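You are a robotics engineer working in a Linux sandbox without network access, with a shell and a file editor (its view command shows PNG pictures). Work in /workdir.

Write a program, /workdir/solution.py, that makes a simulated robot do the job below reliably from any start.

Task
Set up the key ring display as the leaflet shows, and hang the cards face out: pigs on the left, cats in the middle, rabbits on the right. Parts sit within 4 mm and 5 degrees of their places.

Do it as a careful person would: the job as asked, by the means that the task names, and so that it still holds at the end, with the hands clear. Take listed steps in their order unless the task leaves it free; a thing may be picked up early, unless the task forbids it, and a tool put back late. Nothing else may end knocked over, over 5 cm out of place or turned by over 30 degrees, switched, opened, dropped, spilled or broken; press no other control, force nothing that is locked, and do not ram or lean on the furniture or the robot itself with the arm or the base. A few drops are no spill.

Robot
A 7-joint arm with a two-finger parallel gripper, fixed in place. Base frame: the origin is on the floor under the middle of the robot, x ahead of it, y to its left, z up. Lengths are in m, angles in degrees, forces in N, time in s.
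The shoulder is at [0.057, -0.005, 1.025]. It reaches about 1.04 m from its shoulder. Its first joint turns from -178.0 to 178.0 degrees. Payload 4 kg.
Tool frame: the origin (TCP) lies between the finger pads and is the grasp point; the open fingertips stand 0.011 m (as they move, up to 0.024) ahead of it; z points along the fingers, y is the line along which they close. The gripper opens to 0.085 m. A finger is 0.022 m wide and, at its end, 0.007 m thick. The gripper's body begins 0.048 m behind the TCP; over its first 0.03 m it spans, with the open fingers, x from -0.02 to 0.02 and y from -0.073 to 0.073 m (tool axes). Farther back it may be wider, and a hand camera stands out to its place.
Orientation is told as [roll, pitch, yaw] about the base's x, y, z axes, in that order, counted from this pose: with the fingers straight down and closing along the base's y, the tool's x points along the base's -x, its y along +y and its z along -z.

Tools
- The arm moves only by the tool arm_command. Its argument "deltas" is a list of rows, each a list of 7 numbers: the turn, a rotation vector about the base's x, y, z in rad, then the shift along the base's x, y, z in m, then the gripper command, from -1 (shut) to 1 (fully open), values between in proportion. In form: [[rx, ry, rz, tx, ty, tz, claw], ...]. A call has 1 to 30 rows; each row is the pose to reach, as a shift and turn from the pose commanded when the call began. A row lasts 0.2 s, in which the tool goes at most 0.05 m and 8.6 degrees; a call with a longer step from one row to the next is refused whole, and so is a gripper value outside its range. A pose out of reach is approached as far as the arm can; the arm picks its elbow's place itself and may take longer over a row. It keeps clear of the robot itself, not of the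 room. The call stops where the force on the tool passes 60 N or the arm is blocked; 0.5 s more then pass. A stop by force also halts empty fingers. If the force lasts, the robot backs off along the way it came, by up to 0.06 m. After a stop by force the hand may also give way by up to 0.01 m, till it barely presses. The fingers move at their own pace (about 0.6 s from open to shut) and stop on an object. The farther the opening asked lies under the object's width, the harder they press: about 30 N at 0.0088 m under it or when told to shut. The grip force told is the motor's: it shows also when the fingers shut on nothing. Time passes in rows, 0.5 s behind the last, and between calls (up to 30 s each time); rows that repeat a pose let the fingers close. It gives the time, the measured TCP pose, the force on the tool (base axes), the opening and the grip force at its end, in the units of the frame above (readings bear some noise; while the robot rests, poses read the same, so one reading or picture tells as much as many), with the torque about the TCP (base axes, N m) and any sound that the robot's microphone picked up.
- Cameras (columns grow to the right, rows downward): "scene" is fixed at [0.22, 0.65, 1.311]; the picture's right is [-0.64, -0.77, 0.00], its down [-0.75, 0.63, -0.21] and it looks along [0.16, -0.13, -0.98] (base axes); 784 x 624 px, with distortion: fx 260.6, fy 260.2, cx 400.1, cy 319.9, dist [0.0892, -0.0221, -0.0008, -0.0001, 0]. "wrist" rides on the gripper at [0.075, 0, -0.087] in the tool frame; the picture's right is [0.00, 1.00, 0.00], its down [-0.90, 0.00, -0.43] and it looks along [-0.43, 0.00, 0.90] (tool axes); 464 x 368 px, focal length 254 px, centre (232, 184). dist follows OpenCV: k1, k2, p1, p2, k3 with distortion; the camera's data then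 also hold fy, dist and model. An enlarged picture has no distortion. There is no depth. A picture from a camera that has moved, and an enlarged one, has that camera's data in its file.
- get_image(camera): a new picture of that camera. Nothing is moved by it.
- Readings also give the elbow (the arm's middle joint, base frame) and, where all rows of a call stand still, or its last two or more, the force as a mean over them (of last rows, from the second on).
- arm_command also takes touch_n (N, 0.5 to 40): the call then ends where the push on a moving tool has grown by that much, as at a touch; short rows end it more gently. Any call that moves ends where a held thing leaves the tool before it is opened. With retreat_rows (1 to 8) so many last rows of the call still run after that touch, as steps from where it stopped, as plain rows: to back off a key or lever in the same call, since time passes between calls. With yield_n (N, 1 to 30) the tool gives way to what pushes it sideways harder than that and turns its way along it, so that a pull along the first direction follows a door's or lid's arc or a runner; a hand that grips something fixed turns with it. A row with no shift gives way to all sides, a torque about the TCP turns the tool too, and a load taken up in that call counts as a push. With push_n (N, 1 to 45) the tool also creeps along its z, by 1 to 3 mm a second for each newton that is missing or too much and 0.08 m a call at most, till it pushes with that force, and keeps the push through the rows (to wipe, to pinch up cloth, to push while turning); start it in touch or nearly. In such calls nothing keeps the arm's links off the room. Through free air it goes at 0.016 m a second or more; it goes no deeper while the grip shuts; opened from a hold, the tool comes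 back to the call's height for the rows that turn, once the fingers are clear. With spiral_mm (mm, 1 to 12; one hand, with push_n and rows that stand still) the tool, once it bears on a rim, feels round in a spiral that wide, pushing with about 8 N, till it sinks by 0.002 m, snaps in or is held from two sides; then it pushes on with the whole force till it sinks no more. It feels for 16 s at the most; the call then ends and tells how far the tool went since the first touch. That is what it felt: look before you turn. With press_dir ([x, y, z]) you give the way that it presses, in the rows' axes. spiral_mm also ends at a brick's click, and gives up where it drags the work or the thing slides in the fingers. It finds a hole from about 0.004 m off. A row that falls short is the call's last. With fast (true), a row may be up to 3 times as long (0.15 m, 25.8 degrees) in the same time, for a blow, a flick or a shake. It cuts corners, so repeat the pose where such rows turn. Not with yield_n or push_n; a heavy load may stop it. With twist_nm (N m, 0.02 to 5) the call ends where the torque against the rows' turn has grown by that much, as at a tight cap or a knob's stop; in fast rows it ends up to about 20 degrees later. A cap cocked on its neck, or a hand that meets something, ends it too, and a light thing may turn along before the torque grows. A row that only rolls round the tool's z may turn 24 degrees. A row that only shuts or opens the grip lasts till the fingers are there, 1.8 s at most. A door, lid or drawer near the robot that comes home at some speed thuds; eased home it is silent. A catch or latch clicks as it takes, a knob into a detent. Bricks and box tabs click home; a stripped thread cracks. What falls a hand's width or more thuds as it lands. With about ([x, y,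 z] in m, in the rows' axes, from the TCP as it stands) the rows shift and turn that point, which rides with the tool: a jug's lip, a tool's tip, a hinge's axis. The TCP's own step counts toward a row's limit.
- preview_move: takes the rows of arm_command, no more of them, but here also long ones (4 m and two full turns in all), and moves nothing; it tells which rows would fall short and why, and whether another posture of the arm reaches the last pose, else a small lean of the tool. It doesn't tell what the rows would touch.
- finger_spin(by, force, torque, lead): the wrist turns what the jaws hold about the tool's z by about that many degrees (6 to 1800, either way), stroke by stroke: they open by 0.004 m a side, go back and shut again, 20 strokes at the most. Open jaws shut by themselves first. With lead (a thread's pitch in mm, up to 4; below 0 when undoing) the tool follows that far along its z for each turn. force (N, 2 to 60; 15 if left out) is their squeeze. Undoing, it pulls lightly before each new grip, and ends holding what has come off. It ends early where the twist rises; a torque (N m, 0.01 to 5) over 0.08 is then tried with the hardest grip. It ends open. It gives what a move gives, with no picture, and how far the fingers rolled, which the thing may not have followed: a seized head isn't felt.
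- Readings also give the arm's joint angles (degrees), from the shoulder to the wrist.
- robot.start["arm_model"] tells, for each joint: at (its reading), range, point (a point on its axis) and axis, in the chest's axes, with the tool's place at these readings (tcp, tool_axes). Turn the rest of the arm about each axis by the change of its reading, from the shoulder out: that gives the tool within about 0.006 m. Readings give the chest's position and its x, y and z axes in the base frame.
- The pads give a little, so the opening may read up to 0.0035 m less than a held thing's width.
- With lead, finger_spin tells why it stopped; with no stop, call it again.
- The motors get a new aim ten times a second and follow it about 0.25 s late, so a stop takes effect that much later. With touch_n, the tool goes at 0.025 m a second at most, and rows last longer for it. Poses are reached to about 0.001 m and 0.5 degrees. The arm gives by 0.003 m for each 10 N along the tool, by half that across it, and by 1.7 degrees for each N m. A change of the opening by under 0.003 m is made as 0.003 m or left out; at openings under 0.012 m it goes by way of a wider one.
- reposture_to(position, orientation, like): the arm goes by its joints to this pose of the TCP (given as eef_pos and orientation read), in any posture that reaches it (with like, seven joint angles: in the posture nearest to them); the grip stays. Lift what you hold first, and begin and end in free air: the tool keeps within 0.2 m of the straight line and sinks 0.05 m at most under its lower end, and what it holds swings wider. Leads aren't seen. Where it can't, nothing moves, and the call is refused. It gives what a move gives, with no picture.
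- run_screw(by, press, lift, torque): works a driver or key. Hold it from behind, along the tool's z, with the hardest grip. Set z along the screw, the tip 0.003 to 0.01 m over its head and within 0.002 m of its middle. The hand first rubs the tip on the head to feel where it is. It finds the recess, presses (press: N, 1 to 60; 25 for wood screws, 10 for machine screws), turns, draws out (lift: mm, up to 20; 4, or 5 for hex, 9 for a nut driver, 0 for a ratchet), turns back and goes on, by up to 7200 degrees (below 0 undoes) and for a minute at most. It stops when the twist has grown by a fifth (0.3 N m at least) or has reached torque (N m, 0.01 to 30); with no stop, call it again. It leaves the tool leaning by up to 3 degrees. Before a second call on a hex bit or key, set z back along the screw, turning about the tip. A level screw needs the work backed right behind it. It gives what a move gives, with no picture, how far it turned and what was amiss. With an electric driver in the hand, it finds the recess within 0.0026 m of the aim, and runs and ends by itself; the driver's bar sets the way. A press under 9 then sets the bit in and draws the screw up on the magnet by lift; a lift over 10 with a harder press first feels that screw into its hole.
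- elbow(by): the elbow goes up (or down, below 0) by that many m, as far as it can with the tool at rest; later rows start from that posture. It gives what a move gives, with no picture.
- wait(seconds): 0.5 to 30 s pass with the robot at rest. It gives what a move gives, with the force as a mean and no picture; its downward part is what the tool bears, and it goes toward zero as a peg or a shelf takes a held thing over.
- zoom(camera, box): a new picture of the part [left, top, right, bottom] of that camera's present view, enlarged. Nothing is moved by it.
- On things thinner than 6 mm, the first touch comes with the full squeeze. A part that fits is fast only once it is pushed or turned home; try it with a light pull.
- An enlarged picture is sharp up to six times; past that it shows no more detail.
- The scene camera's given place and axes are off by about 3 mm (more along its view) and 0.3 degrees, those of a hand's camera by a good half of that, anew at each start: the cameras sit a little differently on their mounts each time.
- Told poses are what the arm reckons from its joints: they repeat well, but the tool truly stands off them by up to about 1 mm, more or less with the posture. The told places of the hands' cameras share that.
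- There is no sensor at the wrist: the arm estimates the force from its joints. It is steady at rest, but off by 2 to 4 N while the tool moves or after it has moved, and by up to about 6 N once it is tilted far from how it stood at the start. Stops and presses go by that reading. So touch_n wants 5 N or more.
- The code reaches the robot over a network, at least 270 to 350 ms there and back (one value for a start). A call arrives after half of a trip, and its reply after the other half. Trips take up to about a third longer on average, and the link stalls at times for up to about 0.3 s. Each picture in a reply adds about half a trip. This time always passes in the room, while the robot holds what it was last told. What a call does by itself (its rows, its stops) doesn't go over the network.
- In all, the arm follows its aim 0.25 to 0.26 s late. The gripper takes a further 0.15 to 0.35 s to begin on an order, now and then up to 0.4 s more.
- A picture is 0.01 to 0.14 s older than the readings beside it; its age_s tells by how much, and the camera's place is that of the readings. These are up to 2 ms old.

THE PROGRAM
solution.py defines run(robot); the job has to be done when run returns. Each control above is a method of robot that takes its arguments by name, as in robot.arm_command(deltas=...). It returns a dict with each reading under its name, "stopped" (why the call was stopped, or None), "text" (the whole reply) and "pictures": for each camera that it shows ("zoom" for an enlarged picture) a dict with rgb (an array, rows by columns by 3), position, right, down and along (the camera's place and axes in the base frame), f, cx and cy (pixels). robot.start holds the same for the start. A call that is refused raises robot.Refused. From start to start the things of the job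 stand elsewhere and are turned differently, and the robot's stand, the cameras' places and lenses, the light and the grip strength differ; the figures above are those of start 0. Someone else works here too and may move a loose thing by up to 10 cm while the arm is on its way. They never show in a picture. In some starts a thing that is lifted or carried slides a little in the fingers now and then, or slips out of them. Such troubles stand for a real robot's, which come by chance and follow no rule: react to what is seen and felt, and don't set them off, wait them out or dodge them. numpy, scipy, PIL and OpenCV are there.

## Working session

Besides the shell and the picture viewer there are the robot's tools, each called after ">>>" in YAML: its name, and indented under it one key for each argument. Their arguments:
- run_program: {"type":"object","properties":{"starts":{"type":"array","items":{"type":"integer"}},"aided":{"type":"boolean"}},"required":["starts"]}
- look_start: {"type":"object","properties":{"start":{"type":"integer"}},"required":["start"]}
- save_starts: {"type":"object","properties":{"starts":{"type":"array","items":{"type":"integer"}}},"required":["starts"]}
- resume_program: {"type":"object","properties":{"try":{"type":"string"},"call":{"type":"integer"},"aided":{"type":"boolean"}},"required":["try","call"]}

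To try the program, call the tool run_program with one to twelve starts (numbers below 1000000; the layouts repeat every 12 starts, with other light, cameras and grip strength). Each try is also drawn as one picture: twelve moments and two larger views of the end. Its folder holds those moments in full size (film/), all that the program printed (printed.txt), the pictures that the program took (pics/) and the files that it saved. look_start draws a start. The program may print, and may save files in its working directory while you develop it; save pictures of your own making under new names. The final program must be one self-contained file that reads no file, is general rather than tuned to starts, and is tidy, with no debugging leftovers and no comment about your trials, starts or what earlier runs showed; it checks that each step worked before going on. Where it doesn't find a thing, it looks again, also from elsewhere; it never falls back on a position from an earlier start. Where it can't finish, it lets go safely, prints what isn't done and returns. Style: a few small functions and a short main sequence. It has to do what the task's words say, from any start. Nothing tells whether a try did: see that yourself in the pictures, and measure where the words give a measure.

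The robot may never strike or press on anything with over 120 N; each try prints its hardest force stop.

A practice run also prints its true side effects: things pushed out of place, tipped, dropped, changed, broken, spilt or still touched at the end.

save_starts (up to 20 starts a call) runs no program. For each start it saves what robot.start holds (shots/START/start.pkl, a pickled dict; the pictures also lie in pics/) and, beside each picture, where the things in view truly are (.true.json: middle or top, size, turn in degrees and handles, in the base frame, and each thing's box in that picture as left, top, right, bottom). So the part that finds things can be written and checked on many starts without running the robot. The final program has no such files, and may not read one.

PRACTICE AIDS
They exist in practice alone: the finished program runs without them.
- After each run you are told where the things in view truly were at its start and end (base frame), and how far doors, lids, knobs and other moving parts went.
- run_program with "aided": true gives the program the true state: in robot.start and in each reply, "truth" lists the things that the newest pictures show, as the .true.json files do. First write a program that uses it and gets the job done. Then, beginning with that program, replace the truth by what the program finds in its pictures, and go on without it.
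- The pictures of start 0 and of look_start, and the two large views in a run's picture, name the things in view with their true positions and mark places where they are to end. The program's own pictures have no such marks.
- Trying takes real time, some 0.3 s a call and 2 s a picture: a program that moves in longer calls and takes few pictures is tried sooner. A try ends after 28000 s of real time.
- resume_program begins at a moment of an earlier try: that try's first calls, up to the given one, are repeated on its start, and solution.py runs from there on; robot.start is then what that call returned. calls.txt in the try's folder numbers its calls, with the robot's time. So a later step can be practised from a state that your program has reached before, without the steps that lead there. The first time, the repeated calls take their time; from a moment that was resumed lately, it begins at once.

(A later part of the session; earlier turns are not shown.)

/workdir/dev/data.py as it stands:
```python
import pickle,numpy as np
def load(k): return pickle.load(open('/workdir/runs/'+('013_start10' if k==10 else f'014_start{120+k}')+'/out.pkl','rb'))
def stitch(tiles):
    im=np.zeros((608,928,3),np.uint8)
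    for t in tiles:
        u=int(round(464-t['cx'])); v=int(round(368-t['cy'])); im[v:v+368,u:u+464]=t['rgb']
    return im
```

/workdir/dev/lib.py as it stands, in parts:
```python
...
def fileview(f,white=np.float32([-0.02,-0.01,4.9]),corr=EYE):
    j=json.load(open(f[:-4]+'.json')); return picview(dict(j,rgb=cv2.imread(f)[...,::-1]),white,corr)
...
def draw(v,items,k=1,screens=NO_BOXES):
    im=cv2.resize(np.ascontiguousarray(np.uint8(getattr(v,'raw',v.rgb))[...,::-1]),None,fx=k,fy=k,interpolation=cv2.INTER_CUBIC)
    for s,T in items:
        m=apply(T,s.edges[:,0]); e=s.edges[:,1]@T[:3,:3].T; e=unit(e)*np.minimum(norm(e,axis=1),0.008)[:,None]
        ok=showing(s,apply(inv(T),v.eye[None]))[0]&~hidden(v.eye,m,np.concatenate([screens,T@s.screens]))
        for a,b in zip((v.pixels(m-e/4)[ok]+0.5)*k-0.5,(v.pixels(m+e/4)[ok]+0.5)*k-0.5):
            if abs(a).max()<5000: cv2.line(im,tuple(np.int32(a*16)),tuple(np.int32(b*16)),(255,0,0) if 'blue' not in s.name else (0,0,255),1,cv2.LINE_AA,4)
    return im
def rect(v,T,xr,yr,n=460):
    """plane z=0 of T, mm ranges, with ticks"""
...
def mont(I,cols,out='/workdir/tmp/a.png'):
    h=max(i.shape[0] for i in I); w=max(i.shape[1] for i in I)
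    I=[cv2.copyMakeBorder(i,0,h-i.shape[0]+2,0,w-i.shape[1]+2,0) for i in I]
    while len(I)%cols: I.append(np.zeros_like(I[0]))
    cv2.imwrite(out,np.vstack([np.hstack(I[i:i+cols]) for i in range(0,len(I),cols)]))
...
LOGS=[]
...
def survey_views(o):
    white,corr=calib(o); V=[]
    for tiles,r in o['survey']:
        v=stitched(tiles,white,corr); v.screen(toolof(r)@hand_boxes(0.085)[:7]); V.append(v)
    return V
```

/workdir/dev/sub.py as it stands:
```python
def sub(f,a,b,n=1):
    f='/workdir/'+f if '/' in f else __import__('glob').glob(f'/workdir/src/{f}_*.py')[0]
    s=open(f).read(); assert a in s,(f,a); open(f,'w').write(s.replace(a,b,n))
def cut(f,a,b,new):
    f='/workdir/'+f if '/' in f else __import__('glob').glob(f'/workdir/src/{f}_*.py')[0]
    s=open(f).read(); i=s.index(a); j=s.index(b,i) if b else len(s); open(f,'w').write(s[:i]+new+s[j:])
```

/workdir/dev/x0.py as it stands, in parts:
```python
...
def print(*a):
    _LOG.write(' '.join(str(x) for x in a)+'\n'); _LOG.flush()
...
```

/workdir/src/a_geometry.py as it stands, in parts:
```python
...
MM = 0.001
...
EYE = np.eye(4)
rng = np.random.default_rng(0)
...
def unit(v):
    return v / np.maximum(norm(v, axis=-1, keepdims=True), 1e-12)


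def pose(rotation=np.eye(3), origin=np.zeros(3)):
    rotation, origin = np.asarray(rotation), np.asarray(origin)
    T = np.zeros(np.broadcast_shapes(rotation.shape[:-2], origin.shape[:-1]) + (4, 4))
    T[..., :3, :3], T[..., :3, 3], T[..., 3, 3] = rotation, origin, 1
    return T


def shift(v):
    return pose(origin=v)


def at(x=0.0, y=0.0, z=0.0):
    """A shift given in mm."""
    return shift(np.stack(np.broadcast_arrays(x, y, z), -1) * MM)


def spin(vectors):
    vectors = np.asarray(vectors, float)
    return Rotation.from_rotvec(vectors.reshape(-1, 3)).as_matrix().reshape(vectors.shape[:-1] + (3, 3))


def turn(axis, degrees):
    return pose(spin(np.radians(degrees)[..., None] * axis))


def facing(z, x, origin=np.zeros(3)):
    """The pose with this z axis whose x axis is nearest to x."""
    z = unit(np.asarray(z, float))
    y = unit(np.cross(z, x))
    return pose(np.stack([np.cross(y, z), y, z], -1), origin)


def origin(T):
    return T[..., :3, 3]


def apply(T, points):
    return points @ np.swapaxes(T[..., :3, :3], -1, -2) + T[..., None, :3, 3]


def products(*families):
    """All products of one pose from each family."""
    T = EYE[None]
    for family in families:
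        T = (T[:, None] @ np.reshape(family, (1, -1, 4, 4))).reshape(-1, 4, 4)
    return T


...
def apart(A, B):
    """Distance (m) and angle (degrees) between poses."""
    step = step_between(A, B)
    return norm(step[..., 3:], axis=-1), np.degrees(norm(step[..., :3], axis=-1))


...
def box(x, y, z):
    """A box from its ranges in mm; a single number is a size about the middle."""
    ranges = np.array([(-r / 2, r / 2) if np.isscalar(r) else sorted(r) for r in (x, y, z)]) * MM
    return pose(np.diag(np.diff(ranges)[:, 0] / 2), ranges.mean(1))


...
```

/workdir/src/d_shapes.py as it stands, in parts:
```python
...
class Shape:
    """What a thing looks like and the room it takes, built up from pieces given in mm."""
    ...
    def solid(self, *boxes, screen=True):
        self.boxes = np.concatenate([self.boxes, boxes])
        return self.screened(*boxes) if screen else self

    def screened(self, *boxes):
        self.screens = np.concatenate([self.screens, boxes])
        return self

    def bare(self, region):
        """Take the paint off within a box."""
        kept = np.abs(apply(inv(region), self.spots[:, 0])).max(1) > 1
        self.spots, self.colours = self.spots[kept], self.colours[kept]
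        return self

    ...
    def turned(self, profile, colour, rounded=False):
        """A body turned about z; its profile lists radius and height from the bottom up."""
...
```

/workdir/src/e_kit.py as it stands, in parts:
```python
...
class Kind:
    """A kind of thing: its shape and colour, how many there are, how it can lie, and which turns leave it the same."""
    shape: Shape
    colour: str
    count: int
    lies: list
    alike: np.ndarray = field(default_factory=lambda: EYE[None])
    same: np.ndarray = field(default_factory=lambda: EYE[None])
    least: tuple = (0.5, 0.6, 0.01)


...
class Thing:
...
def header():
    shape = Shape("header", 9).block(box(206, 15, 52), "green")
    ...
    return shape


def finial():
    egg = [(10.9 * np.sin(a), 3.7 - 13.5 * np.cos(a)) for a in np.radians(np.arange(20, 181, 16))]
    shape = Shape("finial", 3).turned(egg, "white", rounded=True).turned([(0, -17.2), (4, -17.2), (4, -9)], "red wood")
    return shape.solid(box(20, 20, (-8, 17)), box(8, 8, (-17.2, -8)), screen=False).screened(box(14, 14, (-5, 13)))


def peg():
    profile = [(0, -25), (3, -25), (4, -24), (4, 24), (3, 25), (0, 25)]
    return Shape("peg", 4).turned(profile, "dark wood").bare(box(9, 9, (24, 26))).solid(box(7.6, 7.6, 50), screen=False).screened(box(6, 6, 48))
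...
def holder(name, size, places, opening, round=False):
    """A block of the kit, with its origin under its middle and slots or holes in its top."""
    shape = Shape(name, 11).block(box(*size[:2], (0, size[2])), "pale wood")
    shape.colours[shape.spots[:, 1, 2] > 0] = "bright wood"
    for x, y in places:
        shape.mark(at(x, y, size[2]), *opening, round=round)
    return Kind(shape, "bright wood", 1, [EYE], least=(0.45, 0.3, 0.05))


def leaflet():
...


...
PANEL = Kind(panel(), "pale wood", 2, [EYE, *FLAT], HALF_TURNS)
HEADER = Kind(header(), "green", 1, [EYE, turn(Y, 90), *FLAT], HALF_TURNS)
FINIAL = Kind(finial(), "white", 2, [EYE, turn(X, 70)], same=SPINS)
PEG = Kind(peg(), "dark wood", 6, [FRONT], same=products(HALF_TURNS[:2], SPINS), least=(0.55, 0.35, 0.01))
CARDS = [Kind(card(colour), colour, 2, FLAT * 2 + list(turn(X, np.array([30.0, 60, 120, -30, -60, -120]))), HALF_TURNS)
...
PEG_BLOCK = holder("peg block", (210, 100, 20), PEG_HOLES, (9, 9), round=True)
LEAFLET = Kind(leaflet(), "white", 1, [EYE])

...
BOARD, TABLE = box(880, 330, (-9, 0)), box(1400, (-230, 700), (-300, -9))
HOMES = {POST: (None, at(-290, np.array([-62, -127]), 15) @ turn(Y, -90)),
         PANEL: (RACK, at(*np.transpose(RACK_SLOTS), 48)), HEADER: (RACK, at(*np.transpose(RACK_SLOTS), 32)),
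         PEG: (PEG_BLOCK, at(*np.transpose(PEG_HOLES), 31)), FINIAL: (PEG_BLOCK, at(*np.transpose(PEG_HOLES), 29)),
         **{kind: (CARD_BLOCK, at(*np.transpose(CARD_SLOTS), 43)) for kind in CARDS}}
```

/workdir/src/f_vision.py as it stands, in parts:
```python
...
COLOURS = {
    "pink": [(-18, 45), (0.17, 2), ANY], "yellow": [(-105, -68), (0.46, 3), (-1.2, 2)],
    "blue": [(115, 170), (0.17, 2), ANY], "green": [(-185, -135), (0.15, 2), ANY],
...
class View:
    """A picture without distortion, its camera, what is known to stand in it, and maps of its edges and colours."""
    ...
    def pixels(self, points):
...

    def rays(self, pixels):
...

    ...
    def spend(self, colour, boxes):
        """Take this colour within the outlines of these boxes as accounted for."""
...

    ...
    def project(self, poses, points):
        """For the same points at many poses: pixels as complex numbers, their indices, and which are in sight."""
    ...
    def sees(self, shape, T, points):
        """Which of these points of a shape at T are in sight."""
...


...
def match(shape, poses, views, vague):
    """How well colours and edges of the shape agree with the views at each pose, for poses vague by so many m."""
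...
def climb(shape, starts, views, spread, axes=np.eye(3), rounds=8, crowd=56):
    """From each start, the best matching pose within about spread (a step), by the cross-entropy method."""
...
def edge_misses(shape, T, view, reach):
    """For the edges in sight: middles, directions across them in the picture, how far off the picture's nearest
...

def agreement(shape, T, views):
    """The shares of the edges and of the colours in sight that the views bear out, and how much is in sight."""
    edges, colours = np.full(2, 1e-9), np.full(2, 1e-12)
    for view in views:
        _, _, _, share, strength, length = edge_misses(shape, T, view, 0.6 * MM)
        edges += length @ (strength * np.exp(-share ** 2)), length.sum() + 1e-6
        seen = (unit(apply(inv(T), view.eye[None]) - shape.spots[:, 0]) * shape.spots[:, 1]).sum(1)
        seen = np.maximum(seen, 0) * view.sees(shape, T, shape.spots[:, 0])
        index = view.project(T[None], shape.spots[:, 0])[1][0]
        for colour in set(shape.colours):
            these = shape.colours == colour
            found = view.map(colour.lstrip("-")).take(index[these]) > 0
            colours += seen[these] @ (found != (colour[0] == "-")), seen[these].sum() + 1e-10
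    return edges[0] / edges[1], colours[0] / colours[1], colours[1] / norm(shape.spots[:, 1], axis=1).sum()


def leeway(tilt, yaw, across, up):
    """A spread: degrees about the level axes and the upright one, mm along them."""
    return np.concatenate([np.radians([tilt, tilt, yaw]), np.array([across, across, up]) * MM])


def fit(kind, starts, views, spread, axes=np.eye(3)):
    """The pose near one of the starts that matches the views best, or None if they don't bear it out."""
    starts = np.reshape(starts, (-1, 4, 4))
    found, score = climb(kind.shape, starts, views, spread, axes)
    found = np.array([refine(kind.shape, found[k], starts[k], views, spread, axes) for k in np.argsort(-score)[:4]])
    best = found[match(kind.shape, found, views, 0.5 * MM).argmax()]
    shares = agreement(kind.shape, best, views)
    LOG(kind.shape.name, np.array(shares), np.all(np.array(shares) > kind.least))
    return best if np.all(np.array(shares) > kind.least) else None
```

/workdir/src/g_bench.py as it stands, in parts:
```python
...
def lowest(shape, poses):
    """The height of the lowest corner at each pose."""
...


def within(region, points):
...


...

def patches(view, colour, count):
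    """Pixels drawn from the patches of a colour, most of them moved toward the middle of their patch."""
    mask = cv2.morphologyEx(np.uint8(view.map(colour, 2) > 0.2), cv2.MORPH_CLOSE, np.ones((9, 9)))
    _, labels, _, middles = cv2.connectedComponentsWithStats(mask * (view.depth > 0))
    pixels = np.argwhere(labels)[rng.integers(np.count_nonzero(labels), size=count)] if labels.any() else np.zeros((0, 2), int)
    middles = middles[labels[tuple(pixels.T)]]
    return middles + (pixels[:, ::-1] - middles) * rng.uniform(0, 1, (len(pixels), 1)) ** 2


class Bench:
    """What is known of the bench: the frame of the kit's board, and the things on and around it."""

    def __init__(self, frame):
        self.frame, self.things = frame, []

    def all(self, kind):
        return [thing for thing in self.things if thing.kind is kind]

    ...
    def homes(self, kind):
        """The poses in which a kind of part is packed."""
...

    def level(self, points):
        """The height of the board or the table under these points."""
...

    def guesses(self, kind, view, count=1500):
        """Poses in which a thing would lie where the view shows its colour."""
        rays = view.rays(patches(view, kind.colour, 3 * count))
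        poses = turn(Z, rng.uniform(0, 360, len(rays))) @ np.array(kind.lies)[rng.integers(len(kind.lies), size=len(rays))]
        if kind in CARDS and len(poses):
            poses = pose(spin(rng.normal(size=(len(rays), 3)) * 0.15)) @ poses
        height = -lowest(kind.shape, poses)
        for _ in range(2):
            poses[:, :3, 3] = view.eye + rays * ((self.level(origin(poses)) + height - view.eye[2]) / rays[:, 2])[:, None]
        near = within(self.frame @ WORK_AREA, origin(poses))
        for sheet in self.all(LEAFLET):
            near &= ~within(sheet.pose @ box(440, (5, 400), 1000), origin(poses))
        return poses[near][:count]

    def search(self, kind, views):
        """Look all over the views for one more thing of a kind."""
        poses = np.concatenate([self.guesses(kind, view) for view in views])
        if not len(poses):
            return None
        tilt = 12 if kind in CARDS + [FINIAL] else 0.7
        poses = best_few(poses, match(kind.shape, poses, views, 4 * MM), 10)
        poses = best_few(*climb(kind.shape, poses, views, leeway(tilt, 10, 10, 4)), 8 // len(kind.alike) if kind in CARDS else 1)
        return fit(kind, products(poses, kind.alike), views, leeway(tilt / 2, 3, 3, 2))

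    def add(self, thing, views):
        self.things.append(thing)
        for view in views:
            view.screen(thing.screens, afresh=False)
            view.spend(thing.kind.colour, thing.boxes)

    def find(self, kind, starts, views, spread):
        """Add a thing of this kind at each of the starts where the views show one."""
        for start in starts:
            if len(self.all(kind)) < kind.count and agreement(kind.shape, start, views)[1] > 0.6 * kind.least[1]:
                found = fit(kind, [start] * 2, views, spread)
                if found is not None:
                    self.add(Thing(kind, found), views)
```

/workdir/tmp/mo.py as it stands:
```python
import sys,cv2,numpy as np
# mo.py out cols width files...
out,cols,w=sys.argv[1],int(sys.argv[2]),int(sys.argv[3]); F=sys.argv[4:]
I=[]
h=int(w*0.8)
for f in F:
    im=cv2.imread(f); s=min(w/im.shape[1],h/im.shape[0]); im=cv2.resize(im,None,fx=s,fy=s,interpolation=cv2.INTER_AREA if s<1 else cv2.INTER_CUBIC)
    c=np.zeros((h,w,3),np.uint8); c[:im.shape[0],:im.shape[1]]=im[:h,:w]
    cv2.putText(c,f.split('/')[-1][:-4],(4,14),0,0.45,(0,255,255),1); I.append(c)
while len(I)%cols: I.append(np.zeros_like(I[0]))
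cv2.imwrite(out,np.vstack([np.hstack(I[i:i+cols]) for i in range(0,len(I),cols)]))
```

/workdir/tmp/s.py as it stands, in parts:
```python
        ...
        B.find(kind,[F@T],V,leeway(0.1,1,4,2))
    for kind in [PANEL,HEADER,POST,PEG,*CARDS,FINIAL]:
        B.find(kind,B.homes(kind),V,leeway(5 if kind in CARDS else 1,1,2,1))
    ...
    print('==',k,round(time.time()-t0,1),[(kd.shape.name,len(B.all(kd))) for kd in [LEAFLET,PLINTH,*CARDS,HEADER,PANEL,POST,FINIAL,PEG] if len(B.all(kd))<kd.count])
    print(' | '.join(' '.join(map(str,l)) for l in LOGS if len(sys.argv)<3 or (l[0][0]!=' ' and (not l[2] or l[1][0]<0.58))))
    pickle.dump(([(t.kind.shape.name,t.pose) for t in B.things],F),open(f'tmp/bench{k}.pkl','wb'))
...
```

```bash
cd /workdir && export OMP_NUM_THREADS=1 OPENBLAS_NUM_THREADS=1 && python - <<'E'
exec(open('dev/sub.py').read())
sub('e','least=(0.45, 0.3, 0.05)','least=(0.4, 0.15, 0.05)')
sub('e','HOMES = {POST','''HOMES = {LEAFLET: (None, products(at(x=np.arange(-400, 401, 20)), at(y=np.arange(190, 331, 14), z=-9), turn(Z, np.arange(-15.0, 16, 5)))),
         POST''')
sub('g','poses = np.concatenate([self.guesses(kind, view) for view in views])','poses = self.homes(kind) if kind is LEAFLET else np.concatenate([self.guesses(kind, view) for view in views])')
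sub('g','for start in starts:','for start in starts[np.argsort(-match(kind.shape, starts, views, 2 * MM))]:')
sub('tmp/s.py','[F@T]','(F@T)[None]')
sub('tmp/s.py','[PANEL,HEADER,POST','[HEADER,PANEL,POST')
sub('e','[EYE, turn(X, 70)], same=SPINS)','[EYE, turn(X, 70)], same=SPINS, least=(0.3, 0.6, 0.01))')
E
(python tmp/s.py 0 1 2 3 4 5 > tmp/o1 2>&1 & python tmp/s.py 6 7 8 9 10 11 > tmp/o2 2>&1; wait); cat tmp/o1 tmp/o2
cat > tmp/f.py <<'E'
exec(open('dev/lib.py').read())
I=[]
for k in range(12):
    V=survey_views(load(k)); th,F=pickle.load(open(f'tmp/bench{k}.pkl','rb'))
    for n,P in th:
        if n=='finial':
            print(k,(origin(inv(F)@P)/MM).round(),np.degrees(np.arccos(P[2,2])).round(),end='; ')
            for v in V[:2]:
                c=v.pixels(origin(P)); w=View.__new__(View); w.__dict__.update(v.__dict__); o=np.int32(c-24).clip(0,[928-48,608-48])
                w.raw=v.raw[o[1]:o[1]+48,o[0]:o[0]+48]; w.centre=v.centre-o; I.append(draw(w,[(FINIAL.shape,P)],4))
mont(I,8)
E
python tmp/f.py
```

```text
== 0 13.0 [('yellow card', 1)]
pink card [0.79 0.43 0.29] False | yellow card [0.6  0.12 0.09] False | yellow card [0.61 0.29 0.1 ] False
== 1 11.7 []
pink card [0.78 0.37 0.3 ] False | pink card [0.67 0.06 0.09] False
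Traceback (most recent call last):
  File "/workdir/tmp/s.py", line 11, in <module>
    B.find(kind,B.homes(kind),V,leeway(5 if kind in CARDS else 1,1,2,1))
                ~~~~~~~^^^^^^
  File "/workdir/src/g_bench.py", line 58, in homes
    return (self.one(holder).pose if holder else self.frame) @ poses
            ~~~~~~~~^^^^^^^^
  File "/workdir/src/g_bench.py", line 49, in one
    raise Trouble(f"the {kind.shape.name} is not to be seen")
Trouble: the rack is not to be seen
== 6 12.8 [('yellow card', 1)]
rack [0.56 0.44 0.64] True | pink card [0.57 0.89 0.61] True | yellow card [0.52 0.03 0.1 ] False | yellow card [0.54 0.02 0.1 ] False | finial [0.31 0.88 0.73] True
== 7 11.8 [('yellow card', 1)]
rack [0.57 0.21 0.64] True | yellow card [0.76 0.14 0.08] False | yellow card [0.77 0.17 0.08] False | finial [0.53 0.84 0.77] True
== 8 14.8 [('leaflet', 0), ('peg', 5)]
peg [0.73 0.23 0.16] False | blue card [0.19 0.38 0.43] False | leaflet [0.84 0.6  0.22] False | leaflet [0.84 0.6  0.22] False | peg [0.49 0.81 0.57] False | peg [0.5  0.78 0.54] False | peg [0.49 0.81 0.58] False | peg [0.5  0.77 0.54] False | peg [0.53 0.83 0.57] False | peg [0.5  0.84 0.57] False | peg [0.5  0.8  0.57] False
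Traceback (most recent call last):
  File "/workdir/tmp/s.py", line 11, in <module>
    B.find(kind,B.homes(kind),V,leeway(5 if kind in CARDS else 1,1,2,1))
                ~~~~~~~^^^^^^
  File "/workdir/src/g_bench.py", line 58, in homes
    return (self.one(holder).pose if holder else self.frame) @ poses
            ~~~~~~~~^^^^^^^^
  File "/workdir/src/g_bench.py", line 49, in one
    raise Trouble(f"the {kind.shape.name} is not to be seen")
Trouble: the rack is not to be seen
0 [ 436. -112.   21.] 18.0; 0 [196.  -6.  21.] 15.0; 1 [ 136. -130.   19.] 4.0; 1 [372. 197.  12.] 49.0; Traceback (most recent call last):
  File "/workdir/tmp/f.py", line 4, in <module>
    V=survey_views(load(k)); th,F=pickle.load(open(f'tmp/bench{k}.pkl','rb'))
                                              ~~~~^^^^^^^^^^^^^^^^^^^^^^^^^^
FileNotFoundError: [Errno 2] No such file or directory: 'tmp/bench2.pkl'
```

```bash
cd /workdir && export OMP_NUM_THREADS=1 OPENBLAS_NUM_THREADS=1 && python - <<'E'
exec(open('dev/sub.py').read())
sub('e','least=(0.4, 0.15, 0.05)','least=(0.4, 0.05, 0.05)')
sub('e','LEAFLET = Kind(leaflet(), "white", 1, [EYE])','LEAFLET = Kind(leaflet(), "white", 1, [EYE], least=(0.4, 0.35, 0.01))')
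E
(python tmp/s.py 2 3 4 5 > tmp/o1 2>&1 & python tmp/s.py 8 9 10 11 > tmp/o2 2>&1; wait); cat tmp/o1 tmp/o2;python tmp/f.py
```

```text
== 2 13.0 [('yellow card', 0)]
yellow card [0.63 0.   0.09] False | yellow card [0.6  0.23 0.08] False | yellow card [0.63 0.   0.08] False
== 3 8.0 []
card block [0.57 0.65 0.77] True
== 4 10.0 [('yellow card', 1)]
peg [0.65 0.22 0.15] False | yellow card [0.68 0.01 0.09] False | yellow card [0.68 0.01 0.09] False
== 5 9.4 [('yellow card', 1)]
pink card [0.26 0.51 0.29] False | yellow card [0.27 0.47 0.28] False | yellow card [0.59 0.11 0.09] False | yellow card [0.59 0.18 0.09] False
== 8 15.2 [('peg', 5)]
peg [0.74 0.23 0.16] False | blue card [0.2  0.39 0.44] False | peg [0.62 0.28 0.34] False | peg [0.62 0.28 0.34] False | peg [0.68 0.17 0.29] False | peg [0.71 0.19 0.27] False | peg [0.62 0.22 0.34] False | peg [0.74 0.25 0.3 ] False | peg [0.71 0.16 0.3 ] False
== 9 9.8 [('yellow card', 1)]
pink card [0.34 0.42 0.31] False | yellow card [0.25 0.41 0.29] False | blue card [0.35 0.46 0.32] False | yellow card [0.63 0.15 0.08] False | yellow card [0.6  0.15 0.08] False | yellow card [0.61 0.16 0.08] False | finial [0.36 0.71 0.78] True
== 10 10.1 [('yellow card', 1)]
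yellow card [0.71 0.54 0.23] False | yellow card [0.78 0.   0.04] False | finial [0.56 0.84 0.77] True
== 11 9.5 [('yellow card', 0)]
blue card [0.33 0.37 0.31] False | yellow card [0.67 0.05 0.1 ] False | yellow card [0.66 0.01 0.09] False | yellow card [0.6  0.38 0.09] False | finial [0.51 0.87 0.53] True
0 [ 436. -112.   21.] 18.0; 0 [196.  -6.  21.] 15.0; 1 [ 136. -130.   19.] 4.0; 1 [372. 197.  12.] 49.0; 2 [100. -25.  19.] 13.0; 2 [480. -19.  12.] 20.0; 3 [138.  42.  19.] 9.0; 3 [435. 192.  13.] 49.0; 4 [144. -74.  19.] 13.0; 4 [461.  13.  11.] 18.0; 5 [  90. -142.   20.] 15.0; 5 [188. 167.  11.] 42.0; 6 [144.  95.  20.] 7.0; 6 [176. 170.   9.] 61.0; 7 [ 92. -42.  19.] 13.0; 7 [151.  -7.   6.] 87.0; 8 [ 106. -143.   20.] 23.0; 8 [ 157. -121.   20.] 15.0; 9 [166. 148.   8.] 100.0; 9 [ 411. -123.   22.] 18.0; 10 [156.  19.   7.] 80.0; 10 [295. -28.  18.] 3.0; 11 [272. 226.   1.] 56.0; 11 [363. 160.   7.] 75.0; 
```

View /workdir/tmp/a.png

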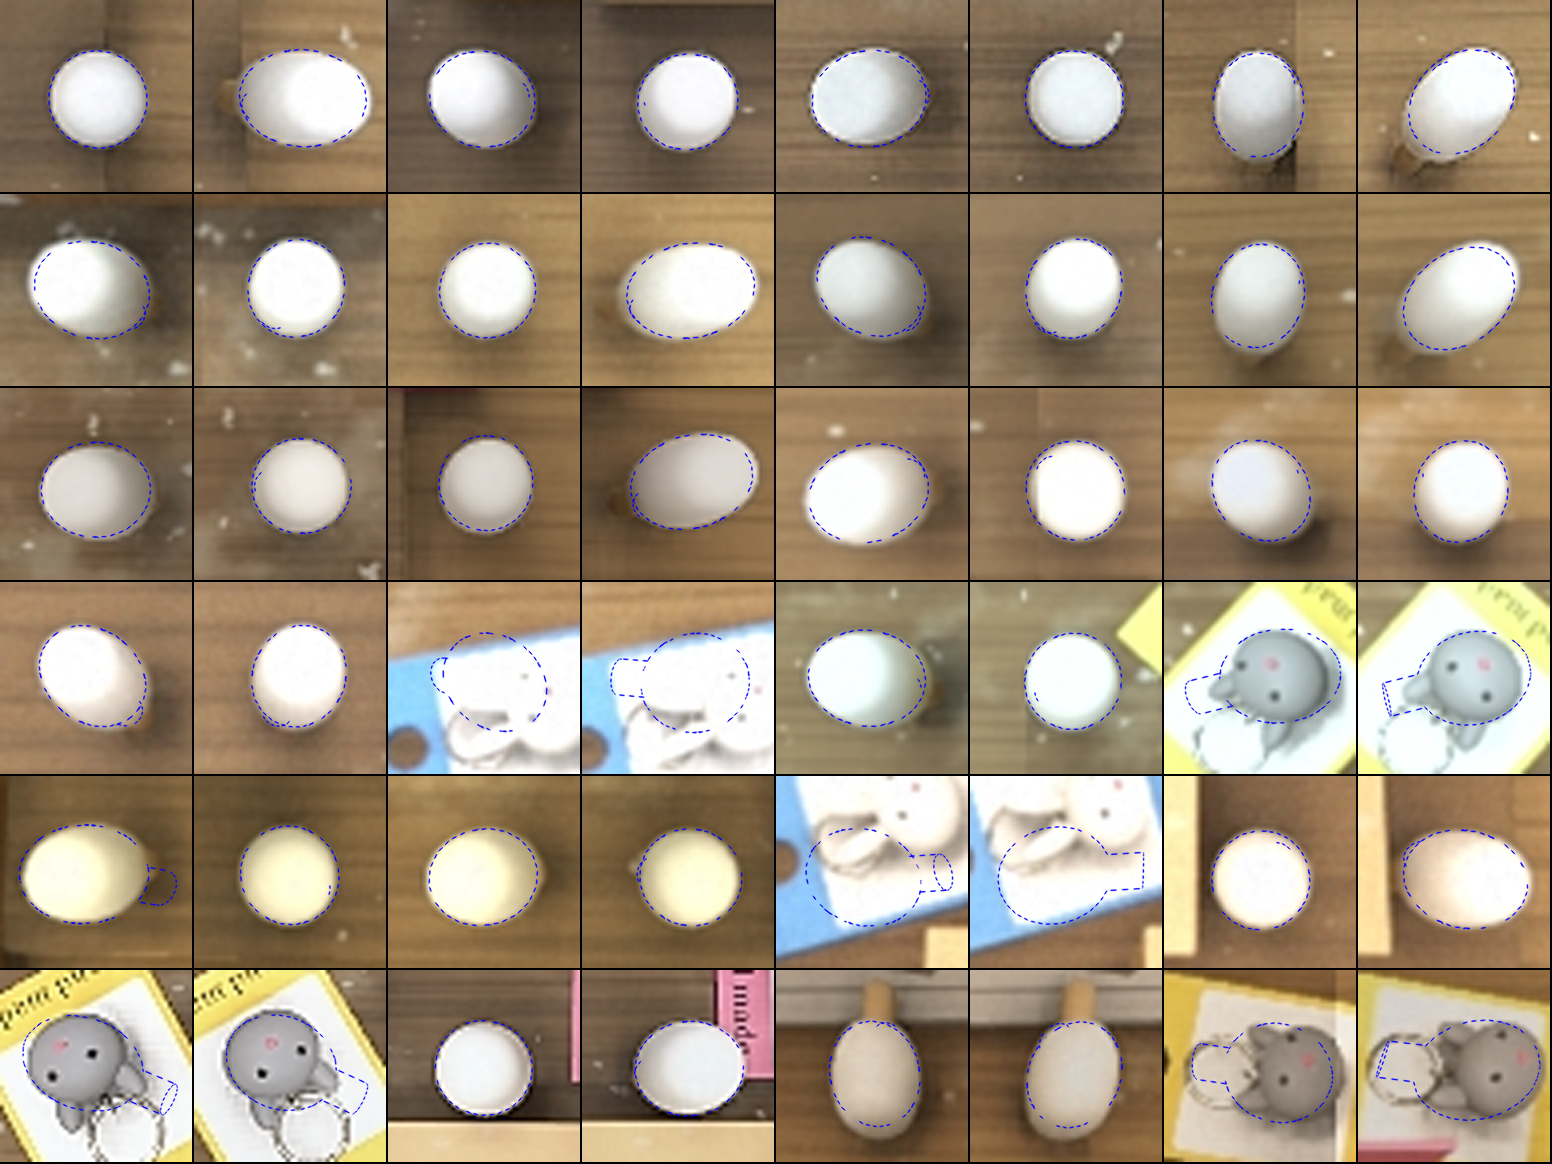

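```bash
cd /workdir && export OMP_NUM_THREADS=1 OPENBLAS_NUM_THREADS=1 && grep -rhi -o '"name": "[^"]*\(finial\|egg\|knob\)[^}]*' runs shots pics start0 2>/dev/null | head -5; cat > tmp/f2.py <<'E'
exec(open('dev/lib.py').read())
from scipy.optimize import least_squares
for k,j in ((0,0),(0,1),(1,0),(2,0),(2,1),(3,0),(3,1),(4,0),(5,0),(8,0),(8,1),(9,1)):
    V=survey_views(load(k)); th,F=pickle.load(open(f'tmp/bench{k}.pkl','rb'))
    P=[P for n,P in th if n=='finial'][j]; c=origin(P@at(z=3.7)); data=[]
    for v in V:
        p=v.pixels(c)
        if (p<25).any() or (p>v.size-25).any() or v.depth[int(p[1]),int(p[0])]<0.3: continue
        a=np.radians(np.arange(0,360,10)); d=np.stack([np.cos(a),np.sin(a)],1); r=np.arange(7,21,0.1)
        pr=cv2.remap(v.rgb[...,2],np.float32(p+d[:,None]*r[:,None]),None,cv2.INTER_CUBIC)
        g=pr[:,:-10]-pr[:,10:]; rr=r[5:-5][g.argmax(1)]
        data.append((v.eye,v.rays(p+d*rr[:,None])))
    def res(x):
        out=[]
        for e,R in data:
            s=np.array([x[3],x[3],x[4]]); E=((e-c)/MM-x[:3])/s; D=unit(R/s); out.append((norm(np.cross(E,D),axis=1)-1)*11)
        return np.concatenate(out)
    s=least_squares(res,[0,0,0,11,13.5],loss='soft_l1',f_scale=0.3)
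    print(k,len(data),(origin(inv(F)@shift(c+s.x[:3]*MM))/MM).round(1),s.x[3:],np.std(s.fun).round(2))
E
python tmp/f2.py; ls runs/015_start2/pics runs/017_start2/pics | grep -c png
```

```text
0 2 [ 434.5 -111.8   24.3] [10.5  14.09] 0.22
0 2 [196.5  -7.1  23.5] [10.59 14.9 ] 0.11
1 3 [ 136.3 -130.1   22.1] [10.54 14.5 ] 0.53
2 3 [101.2 -24.3  22.8] [10.6  14.79] 0.36
2 2 [478.6 -19.2  14.2] [10.61 14.09] 0.26
3 3 [138.3  42.2  22.4] [10.56 14.5 ] 0.49
3 2 [433.6 189.7  13.6] [10.62 13.98] 0.26
4 3 [144.6 -74.5  22.2] [10.53 14.83] 0.66
5 3 [  90.9 -142.3   23.3] [10.59 14.65] 0.53
8 3 [ 105.  -142.3   23.2] [10.65 14.42] 0.71
8 2 [ 158.  -120.6   22.7] [10.65 14.93] 0.35
9 2 [ 410.5 -123.5   24.4] [10.68 14.24] 0.21
47
```

```bash
cd /workdir && export OMP_NUM_THREADS=1 OPENBLAS_NUM_THREADS=1 && cat > tmp/f3.py <<'E'
exec(open('dev/lib.py').read())
th,F=pickle.load(open('tmp/bench2.pkl','rb')); I=[]
for xy in ((101.2,-24.3,0),(478.6,-19.2,-9)):
  P=F@at(*xy)
  for f in sorted(glob.glob('runs/006_start2/pics/*.png')+glob.glob('runs/015_start2/pics/*.png')+glob.glob('runs/017_start2/pics/*.png')):
    if 'scene' in f: continue
    v=fileview(f,corr=at(-0.7,1.25,-1.77)); c=origin(P@at(z=20)); p=v.pixels(c); d=(c-v.eye)@v.camera[:3,2]
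    if d>0.03 and (p>30).all() and (p<v.size-30).all() and v.f/d>1400:
        el=np.degrees(np.arcsin(unit(v.eye-c)[2])); print(f,round(v.f/d),round(el))
        n=v.eye-c; n[2]=0
        if el<65: I.append(rect(v,facing(n,np.cross(Z,n),origin(P)),(-25,25),(-5,45),400))
mont(I[:6],3)
E
python tmp/f3.py
```

```text
runs/006_start2/pics/017_zoom.png 6346 44
runs/015_start2/pics/012_zoom.png 1593 64
runs/015_start2/pics/089_wrist.png 1652 72
runs/006_start2/pics/043_zoom.png 2687 52
```

View /workdir/tmp/a.png

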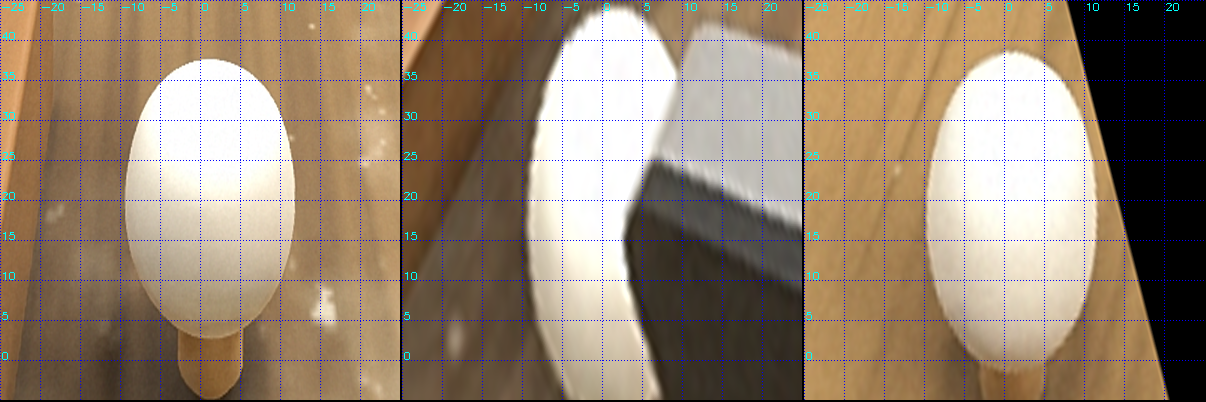

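```bash
cd /workdir && export OMP_NUM_THREADS=1 OPENBLAS_NUM_THREADS=1 && python - <<'E'
exec(open('dev/sub.py').read())
cut('e','def finial','def peg','''def finial():
    egg = [(10.6 * np.sin(a), -14.2 * np.cos(a)) for a in np.radians(np.arange(20, 181, 16))]
    shape = Shape("finial", 3).turned([(0, -21), (4, -21), (4, -13)], "").bare(box(50, 50, 50))
    shape.turned(egg, "white", rounded=True).screened(box(13, 13, 17))
    return shape.solid(box(19, 19, (-13, 14)), box(7.6, 7.6, (-21, -13)), screen=False)


''')
sub('e','[EYE, turn(X, 70)], same=SPINS, least=(0.3, 0.6, 0.01))','[EYE, turn(X, 84)], same=SPINS)')
sub('e','PEG_HOLES), 29))','PEG_HOLES), 32.7))')
cut('g','def patches','class Bench','''def patches(view, colour, count, wanted):
    """Rays through the patches of a colour, most of them moved toward the middle of their patch."""
    mask = cv2.morphologyEx(np.uint8(view.map(colour, 2) > 0.2), cv2.MORPH_CLOSE, np.ones((9, 9)))
    _, labels, stats, middles = cv2.connectedComponentsWithStats(mask)
    rows, columns = np.nonzero(labels)
    pixels, labels = np.stack([columns, rows], 1), labels[rows, columns]
    chance = wanted(view.rays(pixels)) / np.sqrt(stats[labels, cv2.CC_STAT_AREA])
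    if not chance.any():
        return np.zeros((0, 3))
    drawn = rng.choice(len(pixels), count, p=chance / chance.sum())
    middles = middles[labels[drawn]]
    return view.rays(middles + (pixels[drawn] - middles) * rng.uniform(0, 1, (count, 1)) ** 2)


''')
cut('g','    def guesses','    def search','''    def holds(self, points):
        """Which points are on the part of the bench where things may lie."""
        return within(self.frame @ WORK_AREA, points) & ~within(self.one(LEAFLET).pose @ box(440, (0, 400), 1000), points)

    def guesses(self, kind, view):
        """Poses in which a thing would lie where the view shows its colour."""
        def reach(rays, height):
            return view.eye + rays * ((height - view.eye[2]) / rays[:, 2])[:, None]

        rays = patches(view, kind.colour, 1500, lambda rays: self.holds(reach(rays, self.frame[2, 3])))
        poses = turn(Z, rng.uniform(0, 360, len(rays))) @ rng.choice(kind.lies, len(rays))
        if kind in CARDS and len(poses):
            poses = pose(spin(rng.normal(size=(len(rays), 3)) * 0.15)) @ poses
        poses[:, :3, 3] = reach(rays, self.level(reach(rays, self.frame[2, 3])) - lowest(kind.shape, poses))
        return poses

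''')
sub('g','tilt = 12 if kind in CARDS + [FINIAL] else 0.7','tilt = 12 if kind in CARDS else 2 if kind is FINIAL else 0.7')
sub('g','''            view.spend(thing.kind.colour, thing.boxes)
''','''            for colour in {thing.kind.colour, "white"} if thing.kind in CARDS else {thing.kind.colour}:
                view.spend(colour, thing.boxes)
''')
E
cat > tmp/y.py <<'E'
exec(open('dev/lib.py').read())
I=[]
for k in (0,5,9):
    V=survey_views(load(k)); th,F=pickle.load(open(f'tmp/bench{k}.pkl','rb'))
    P=dict(th)['card block']@at(-80,-35,43)
    print(agreement(CARDS[1].shape,P,V))
    Q=fit(CARDS[1],[P]*2,V,leeway(5,1,2,1)); print(LOGS[-1])
    for v in V[:2]:
        c=v.pixels(origin(P)); w=View.__new__(View); w.__dict__.update(v.__dict__); o=np.int32(c-50)
        w.raw=v.raw[o[1]:o[1]+100,o[0]:o[0]+100]; w.centre=v.centre-o; I.append(draw(w,[(CARDS[1].shape,P if Q is None else Q)],3))
        I.append(cv2.resize(np.uint8(np.dstack([v.map(c)>0 for c in ('grey','yellow','yellow')])[o[1]:o[1]+100,o[0]:o[0]+100])*255,None,fx=3,fy=3))
mont(I,4)
E
python tmp/y.py
```

```text
(np.float64(0.2808162924913075), np.float64(0.25130595121443483), np.float64(0.2781487347111719))
('yellow card', array([0.74, 0.74, 0.2 ]), np.True_)
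(np.float64(0.2339180964000841), np.float64(0.2576807798151255), np.float64(0.27469839311550387))
('yellow card', array([0.64, 0.59, 0.2 ]), np.False_)
(np.float64(0.273365182726335), np.float64(0.2855393223932392), np.float64(0.27066761302114867))
('yellow card', array([0.67, 0.73, 0.19]), np.True_)
```

View /workdir/tmp/a.png

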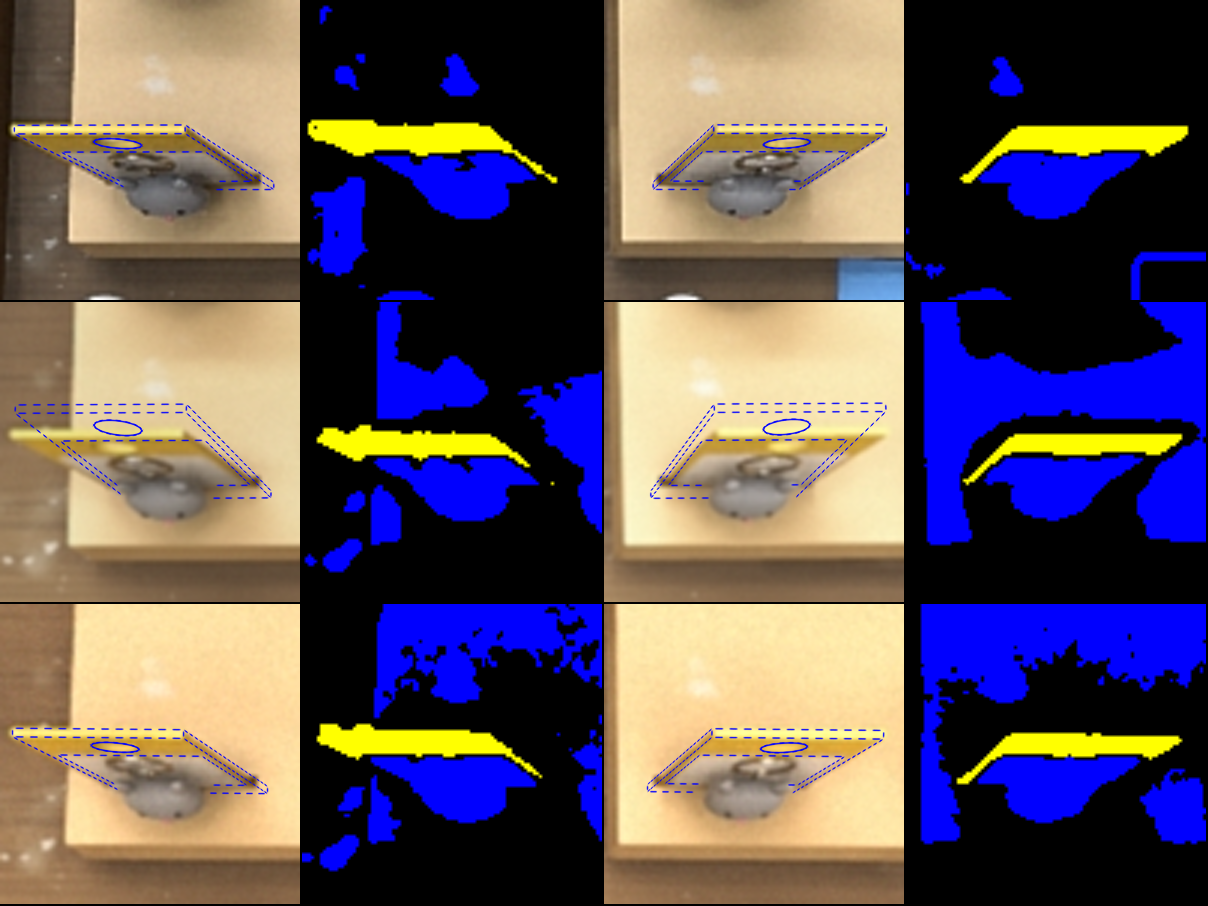

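```bash
cd /workdir && export OMP_NUM_THREADS=1 OPENBLAS_NUM_THREADS=1 && python - <<'E'
exec(open('dev/sub.py').read())
sub('e','(CARD_BLOCK, at(*np.transpose(CARD_SLOTS), 43))','(CARD_BLOCK, products(at(*np.transpose(CARD_SLOTS), 11), HALF_TURNS[::3], turn(X, 6) @ at(z=32)))')
cut('f','def agreement','def leeway','''def agreement(kind, T, views):
    """The shares of the edges and of the colour in sight that the views bear out, and how much is in sight."""
    shape, edges, colours = kind.shape, np.array([0, 1e-6]), np.array([0, 1e-10])
    middles, areas = np.swapaxes(shape.spots[shape.colours == kind.colour], 0, 1)
    for view in views:
        _, _, _, share, strength, length = edge_misses(shape, T, view, 0.6 * MM)
        edges += length @ (strength * np.exp(-share ** 2)), length.sum()
        seen = np.maximum((unit(apply(inv(T), view.eye[None]) - middles) * areas).sum(1), 0) * view.sees(shape, T, middles)
        colours += seen @ (view.map(kind.colour).take(view.project(T[None], middles)[1][0]) > 0), seen.sum()
    return np.array([edges[0] / edges[1], colours[0] / colours[1], colours[1] / norm(areas, axis=1).sum()])


''')
sub('f','agreement(kind.shape, best, views)','agreement(kind, best, views)')
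sub('g','agreement(kind.shape, start, views)[1] > 0.6 * kind.least[1]','agreement(kind, start, views)[1] > 0.5 * kind.least[1]')
sub('e','least: tuple = (0.5, 0.6, 0.01)','least: tuple = (0.45, 0.45, 0.01)')
sub('e','SPINS), least=(0.55, 0.35, 0.01))','SPINS), least=(0.6, 0.15, 0.01))')
sub('tmp/s.py',"leeway(5 if kind in CARDS else 1,1,2,1)","leeway(2 if kind in CARDS else 1,1,2,1)")
sub('tmp/s.py',"l[1][0]<0.58","l[1][0]<0.55 or (l[1][1]<0.6 and 'card' in l[0])")
E
(python tmp/s.py 0 1 2 3 4 5 > tmp/o1 2>&1 & python tmp/s.py 6 7 8 9 10 11 > tmp/o2 2>&1; wait); cat tmp/o1 tmp/o2;python tmp/f.py
```

```text
== 0 15.4 []
pink card [0.2  0.44 0.45] False | pink card [0.32 0.47 0.12] False | yellow card [0.31 0.48 0.55] False | yellow card [0.23 0.62 0.22] False
== 1 13.0 []
blue card [0.35 0.23 0.09] False | blue card [0.2  0.33 0.34] False
== 2 10.2 [('yellow card', 1)]
blue card [0.14 0.22 0.15] False | yellow card [0.61 0.11 0.1 ] False | yellow card [0.62 0.04 0.1 ] False | yellow card [0.6 0.  0.1] False
== 3 9.1 []
yellow card [0.22 0.54 0.16] False | yellow card [0.2  0.45 0.35] False | yellow card [0.11 0.45 0.52] False | blue card [0.23 0.5  0.16] False | blue card [0.23 0.44 0.32] False
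== 4 9.9 []
yellow card [0.38 0.37 0.21] False | blue card [0.16 0.49 0.57] False | blue card [0.24 0.44 0.21] False | header [0.43 0.7  0.4 ] False | header [0.45 0.69 0.4 ] True
== 5 8.7 []
yellow card [0.19 0.55 0.54] False | yellow card [0.2  0.41 0.21] False
== 6 15.6 []

== 7 13.3 [('yellow card', 1)]
yellow card [0.78 0.   0.1 ] False | yellow card [0.78 0.12 0.1 ] False | finial [0.48 0.99 0.76] True
== 8 10.2 []
yellow card [0.25 0.56 0.09] False | yellow card [0.16 0.37 0.39] False | blue card [0.19 0.7  0.57] False | blue card [0.19 0.61 0.18] False | blue card [0.36 0.26 0.08] False
== 9 8.0 []

== 10 10.0 []
blue card [0.23 0.18 0.12] False | yellow card [0.48 0.79 0.83] True
== 11 9.5 [('yellow card', 1)]
yellow card [0.64 0.02 0.13] False | yellow card [0.6  0.32 0.11] False | yellow card [0.64 0.03 0.12] False | finial [0.5  0.99 0.55] True
0 [ 434. -112.   24.] 3.0; 0 [197.  -7.  24.] 1.0; 1 [ 136. -130.   22.] 1.0; 1 [372. 194.  14.] 4.0; 2 [101. -24.  23.] 6.0; 2 [479. -19.  14.] 1.0; 3 [138.  42.  23.] 3.0; 3 [433. 189.  14.] 4.0; 4 [145. -74.  23.] 1.0; 4 [460.  13.  14.] 2.0; 5 [  91. -142.   24.] 3.0; 5 [188. 165.  14.] 7.0; 6 [145.  95.  23.] 1.0; 6 [435.  -9.  24.] 4.0; 7 [ 93. -42.  22.] 0.0; 7 [157.  -5.   2.] 84.0; 8 [ 105. -142.   23.] 3.0; 8 [ 158. -121.   23.] 1.0; 9 [ 410. -123.   25.] 3.0; 9 [ 295. -160.   24.] 2.0; 10 [ 152. -183.   14.] 1.0; 10 [295. -28.  22.] 0.0; 11 [271. 222.   2.] 85.0; 11 [369. 159.   7.] 83.0; 
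```

```bash
cd /workdir && export OMP_NUM_THREADS=1 OPENBLAS_NUM_THREADS=1 && cat > tmp/y.py <<'E'
exec(open('dev/lib.py').read())
I=[]; K=CARDS[1]
for k,xy in ((2,(370,165)),(7,(157,-5)),(11,(369,159))):
    V=survey_views(load(k)); th,F=pickle.load(open(f'tmp/bench{k}.pkl','rb'))
    B=Bench(F)
    for n,P in th:
        if n!='finial': B.add(Thing([q for q in [LEAFLET,PLINTH,HEADER,*CARDS,FINIAL,PANEL,POST,PEG,*PACKING] if q.shape.name==n][0],P),V)
    S=F@at(*xy,0)@SPINS[::2]@FLAT[1]
    P,sc=climb(K.shape,S,V,leeway(3,15,12,3)); Q=fit(K,P[sc.argmax()],V,leeway(3,3,3,2)); print(sc.round(1),LOGS[-1],match(K.shape,Q[None],V,0.004))
    G=np.concatenate([B.guesses(K,v) for v in V]); s=match(K.shape,G,V,0.004); d=apart(G,Q); print(len(G),(d[0]<0.015).sum(),((d[0]<0.015)&(d[1]<20)).sum(),np.sort(s[d[0]<0.015])[-5:],np.sort(s)[-5:],(origin(inv(F)@G[np.argsort(s)[-3:]])/MM).round())
    for v in V[:2]:
        c=v.pixels(origin(Q)); w=View.__new__(View); w.__dict__.update(v.__dict__); o=np.int32(c-50).clip(0)
        w.raw=v.raw[o[1]:o[1]+100,o[0]:o[0]+100]; w.centre=v.centre-o; I.append(draw(w,[(K.shape,Q)],2))
        I.append(cv2.resize(np.uint8(np.dstack([v.map(c)>0 for c in ('grey','yellow','yellow')])[o[1]:o[1]+100,o[0]:o[0]+100])*255,None,fx=2,fy=2))
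mont(I,6)
E
python tmp/y.py
```

```text
[0.1 0.4 0.5 0.6 0.5 1.5 2.4 2.3 4.5 4.1 2.7 1. ] ('yellow card', array([0.69, 0.92, 0.56]), np.True_) [4.67]
4500 0 0 [] [1.52 1.55 1.57 1.6  1.97] [[  53. -195.   26.]
 [  55. -195.   27.]
 [  52. -195.   28.]]
[3.7 1.4 1.4 5.7 5.8 5.8 4.4 1.4 1.4 3.6 3.8 3.8] ('yellow card', array([0.68, 0.51, 0.89]), np.True_) [5.39]
4500 0 0 [] [1.74 1.77 1.83 1.86 1.93] [[  68. -205.   30.]
 [  71. -206.   29.]
 [  76. -206.   28.]]
[1.8 3.5 4.6 4.5 4.5 1.6 1.7 1.8 2.7 2.6 2.6 1.8] ('yellow card', array([0.78, 1.  , 0.5 ]), np.True_) [4.06]
4500 0 0 [] [1.89 1.99 2.   2.01 2.06] [[  73. -201.   31.]
 [  69. -201.   26.]
 [  78. -201.   29.]]
```

```bash
cd /workdir && export OMP_NUM_THREADS=1 OPENBLAS_NUM_THREADS=1 && python - <<'E'
exec(open('dev/sub.py').read())
sub('g','def patches(view, colour, count, wanted):','def patches(view, colour, join, wanted, count=800):')
sub('g','"""Rays through the patches of a colour, most of them moved toward the middle of their patch."""','"""Rays through the patches of a colour, most of them near a patch\'s middle; gaps of join pixels are closed."""')
sub('g','np.uint8(view.map(colour, 2) > 0.2), cv2.MORPH_CLOSE, np.ones((9, 9)))','np.uint8(view.map(colour, 2) > 0.1), cv2.MORPH_CLOSE, np.ones((join, join)))')
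sub('g','rays = patches(view, kind.colour, 1500, lambda rays: self.holds(reach(rays, self.frame[2, 3])))','''rays = np.concatenate([patches(view, kind.colour, join, lambda rays: self.holds(reach(rays, self.frame[2, 3])))
                               for join in (7, 55)])''')
sub('f','"yellow": [(-105, -68), (0.46, 3)','"yellow": [(-110, -68), (0.42, 3)')
sub('e','HEADER = Kind(header(), "green", 1, [EYE, turn(Y, 90), *FLAT], HALF_TURNS)','HEADER = Kind(header(), "green", 1, [EYE, turn(Y, 90), *FLAT], HALF_TURNS, least=(0.35, 0.5, 0.01))')
sub('tmp/s.py',"(not l[2] or","((not l[2] and l[1][0]>0.4) or l[2] and")
E
(python tmp/s.py 0 1 2 3 4 5 > tmp/o1 2>&1 & python tmp/s.py 6 7 8 9 10 11 > tmp/o2 2>&1; wait); cat tmp/o1 tmp/o2; python tmp/mo.py tmp/a.png 2 960 tmp/sv{0,1,2,3,4,5}.png;python tmp/mo.py tmp/b.png 2 960 tmp/sv{6,7,8,9,10,11}.png
```

```text
== 0 15.6 []
pink card [0.2  0.44 0.45] False | pink card [0.32 0.47 0.12] False | yellow card [0.33 0.47 0.55] False
== 1 14.2 []
blue card [0.24 0.38 0.16] False | blue card [0.22 0.33 0.34] False
== 2 9.3 []
blue card [0.15 0.24 0.15] False
== 3 12.7 []
yellow card [0.21 0.56 0.16] False | yellow card [0.19 0.47 0.37] False | yellow card [0.12 0.36 0.48] False | blue card [0.24 0.47 0.16] False | blue card [0.23 0.45 0.32] False
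== 4 13.0 []
yellow card [0.38 0.37 0.21] False | blue card [0.18 0.49 0.58] False | blue card [0.23 0.44 0.21] False
== 5 11.0 []
yellow card [0.2  0.41 0.21] False
== 6 17.1 []

== 7 12.8 []

== 8 14.1 []
yellow card [0.26 0.56 0.09] False | yellow card [0.18 0.47 0.34] False | blue card [0.35 0.26 0.08] False
== 9 9.6 []

== 10 12.8 []
blue card [0.23 0.28 0.12] False
== 11 10.6 []
```

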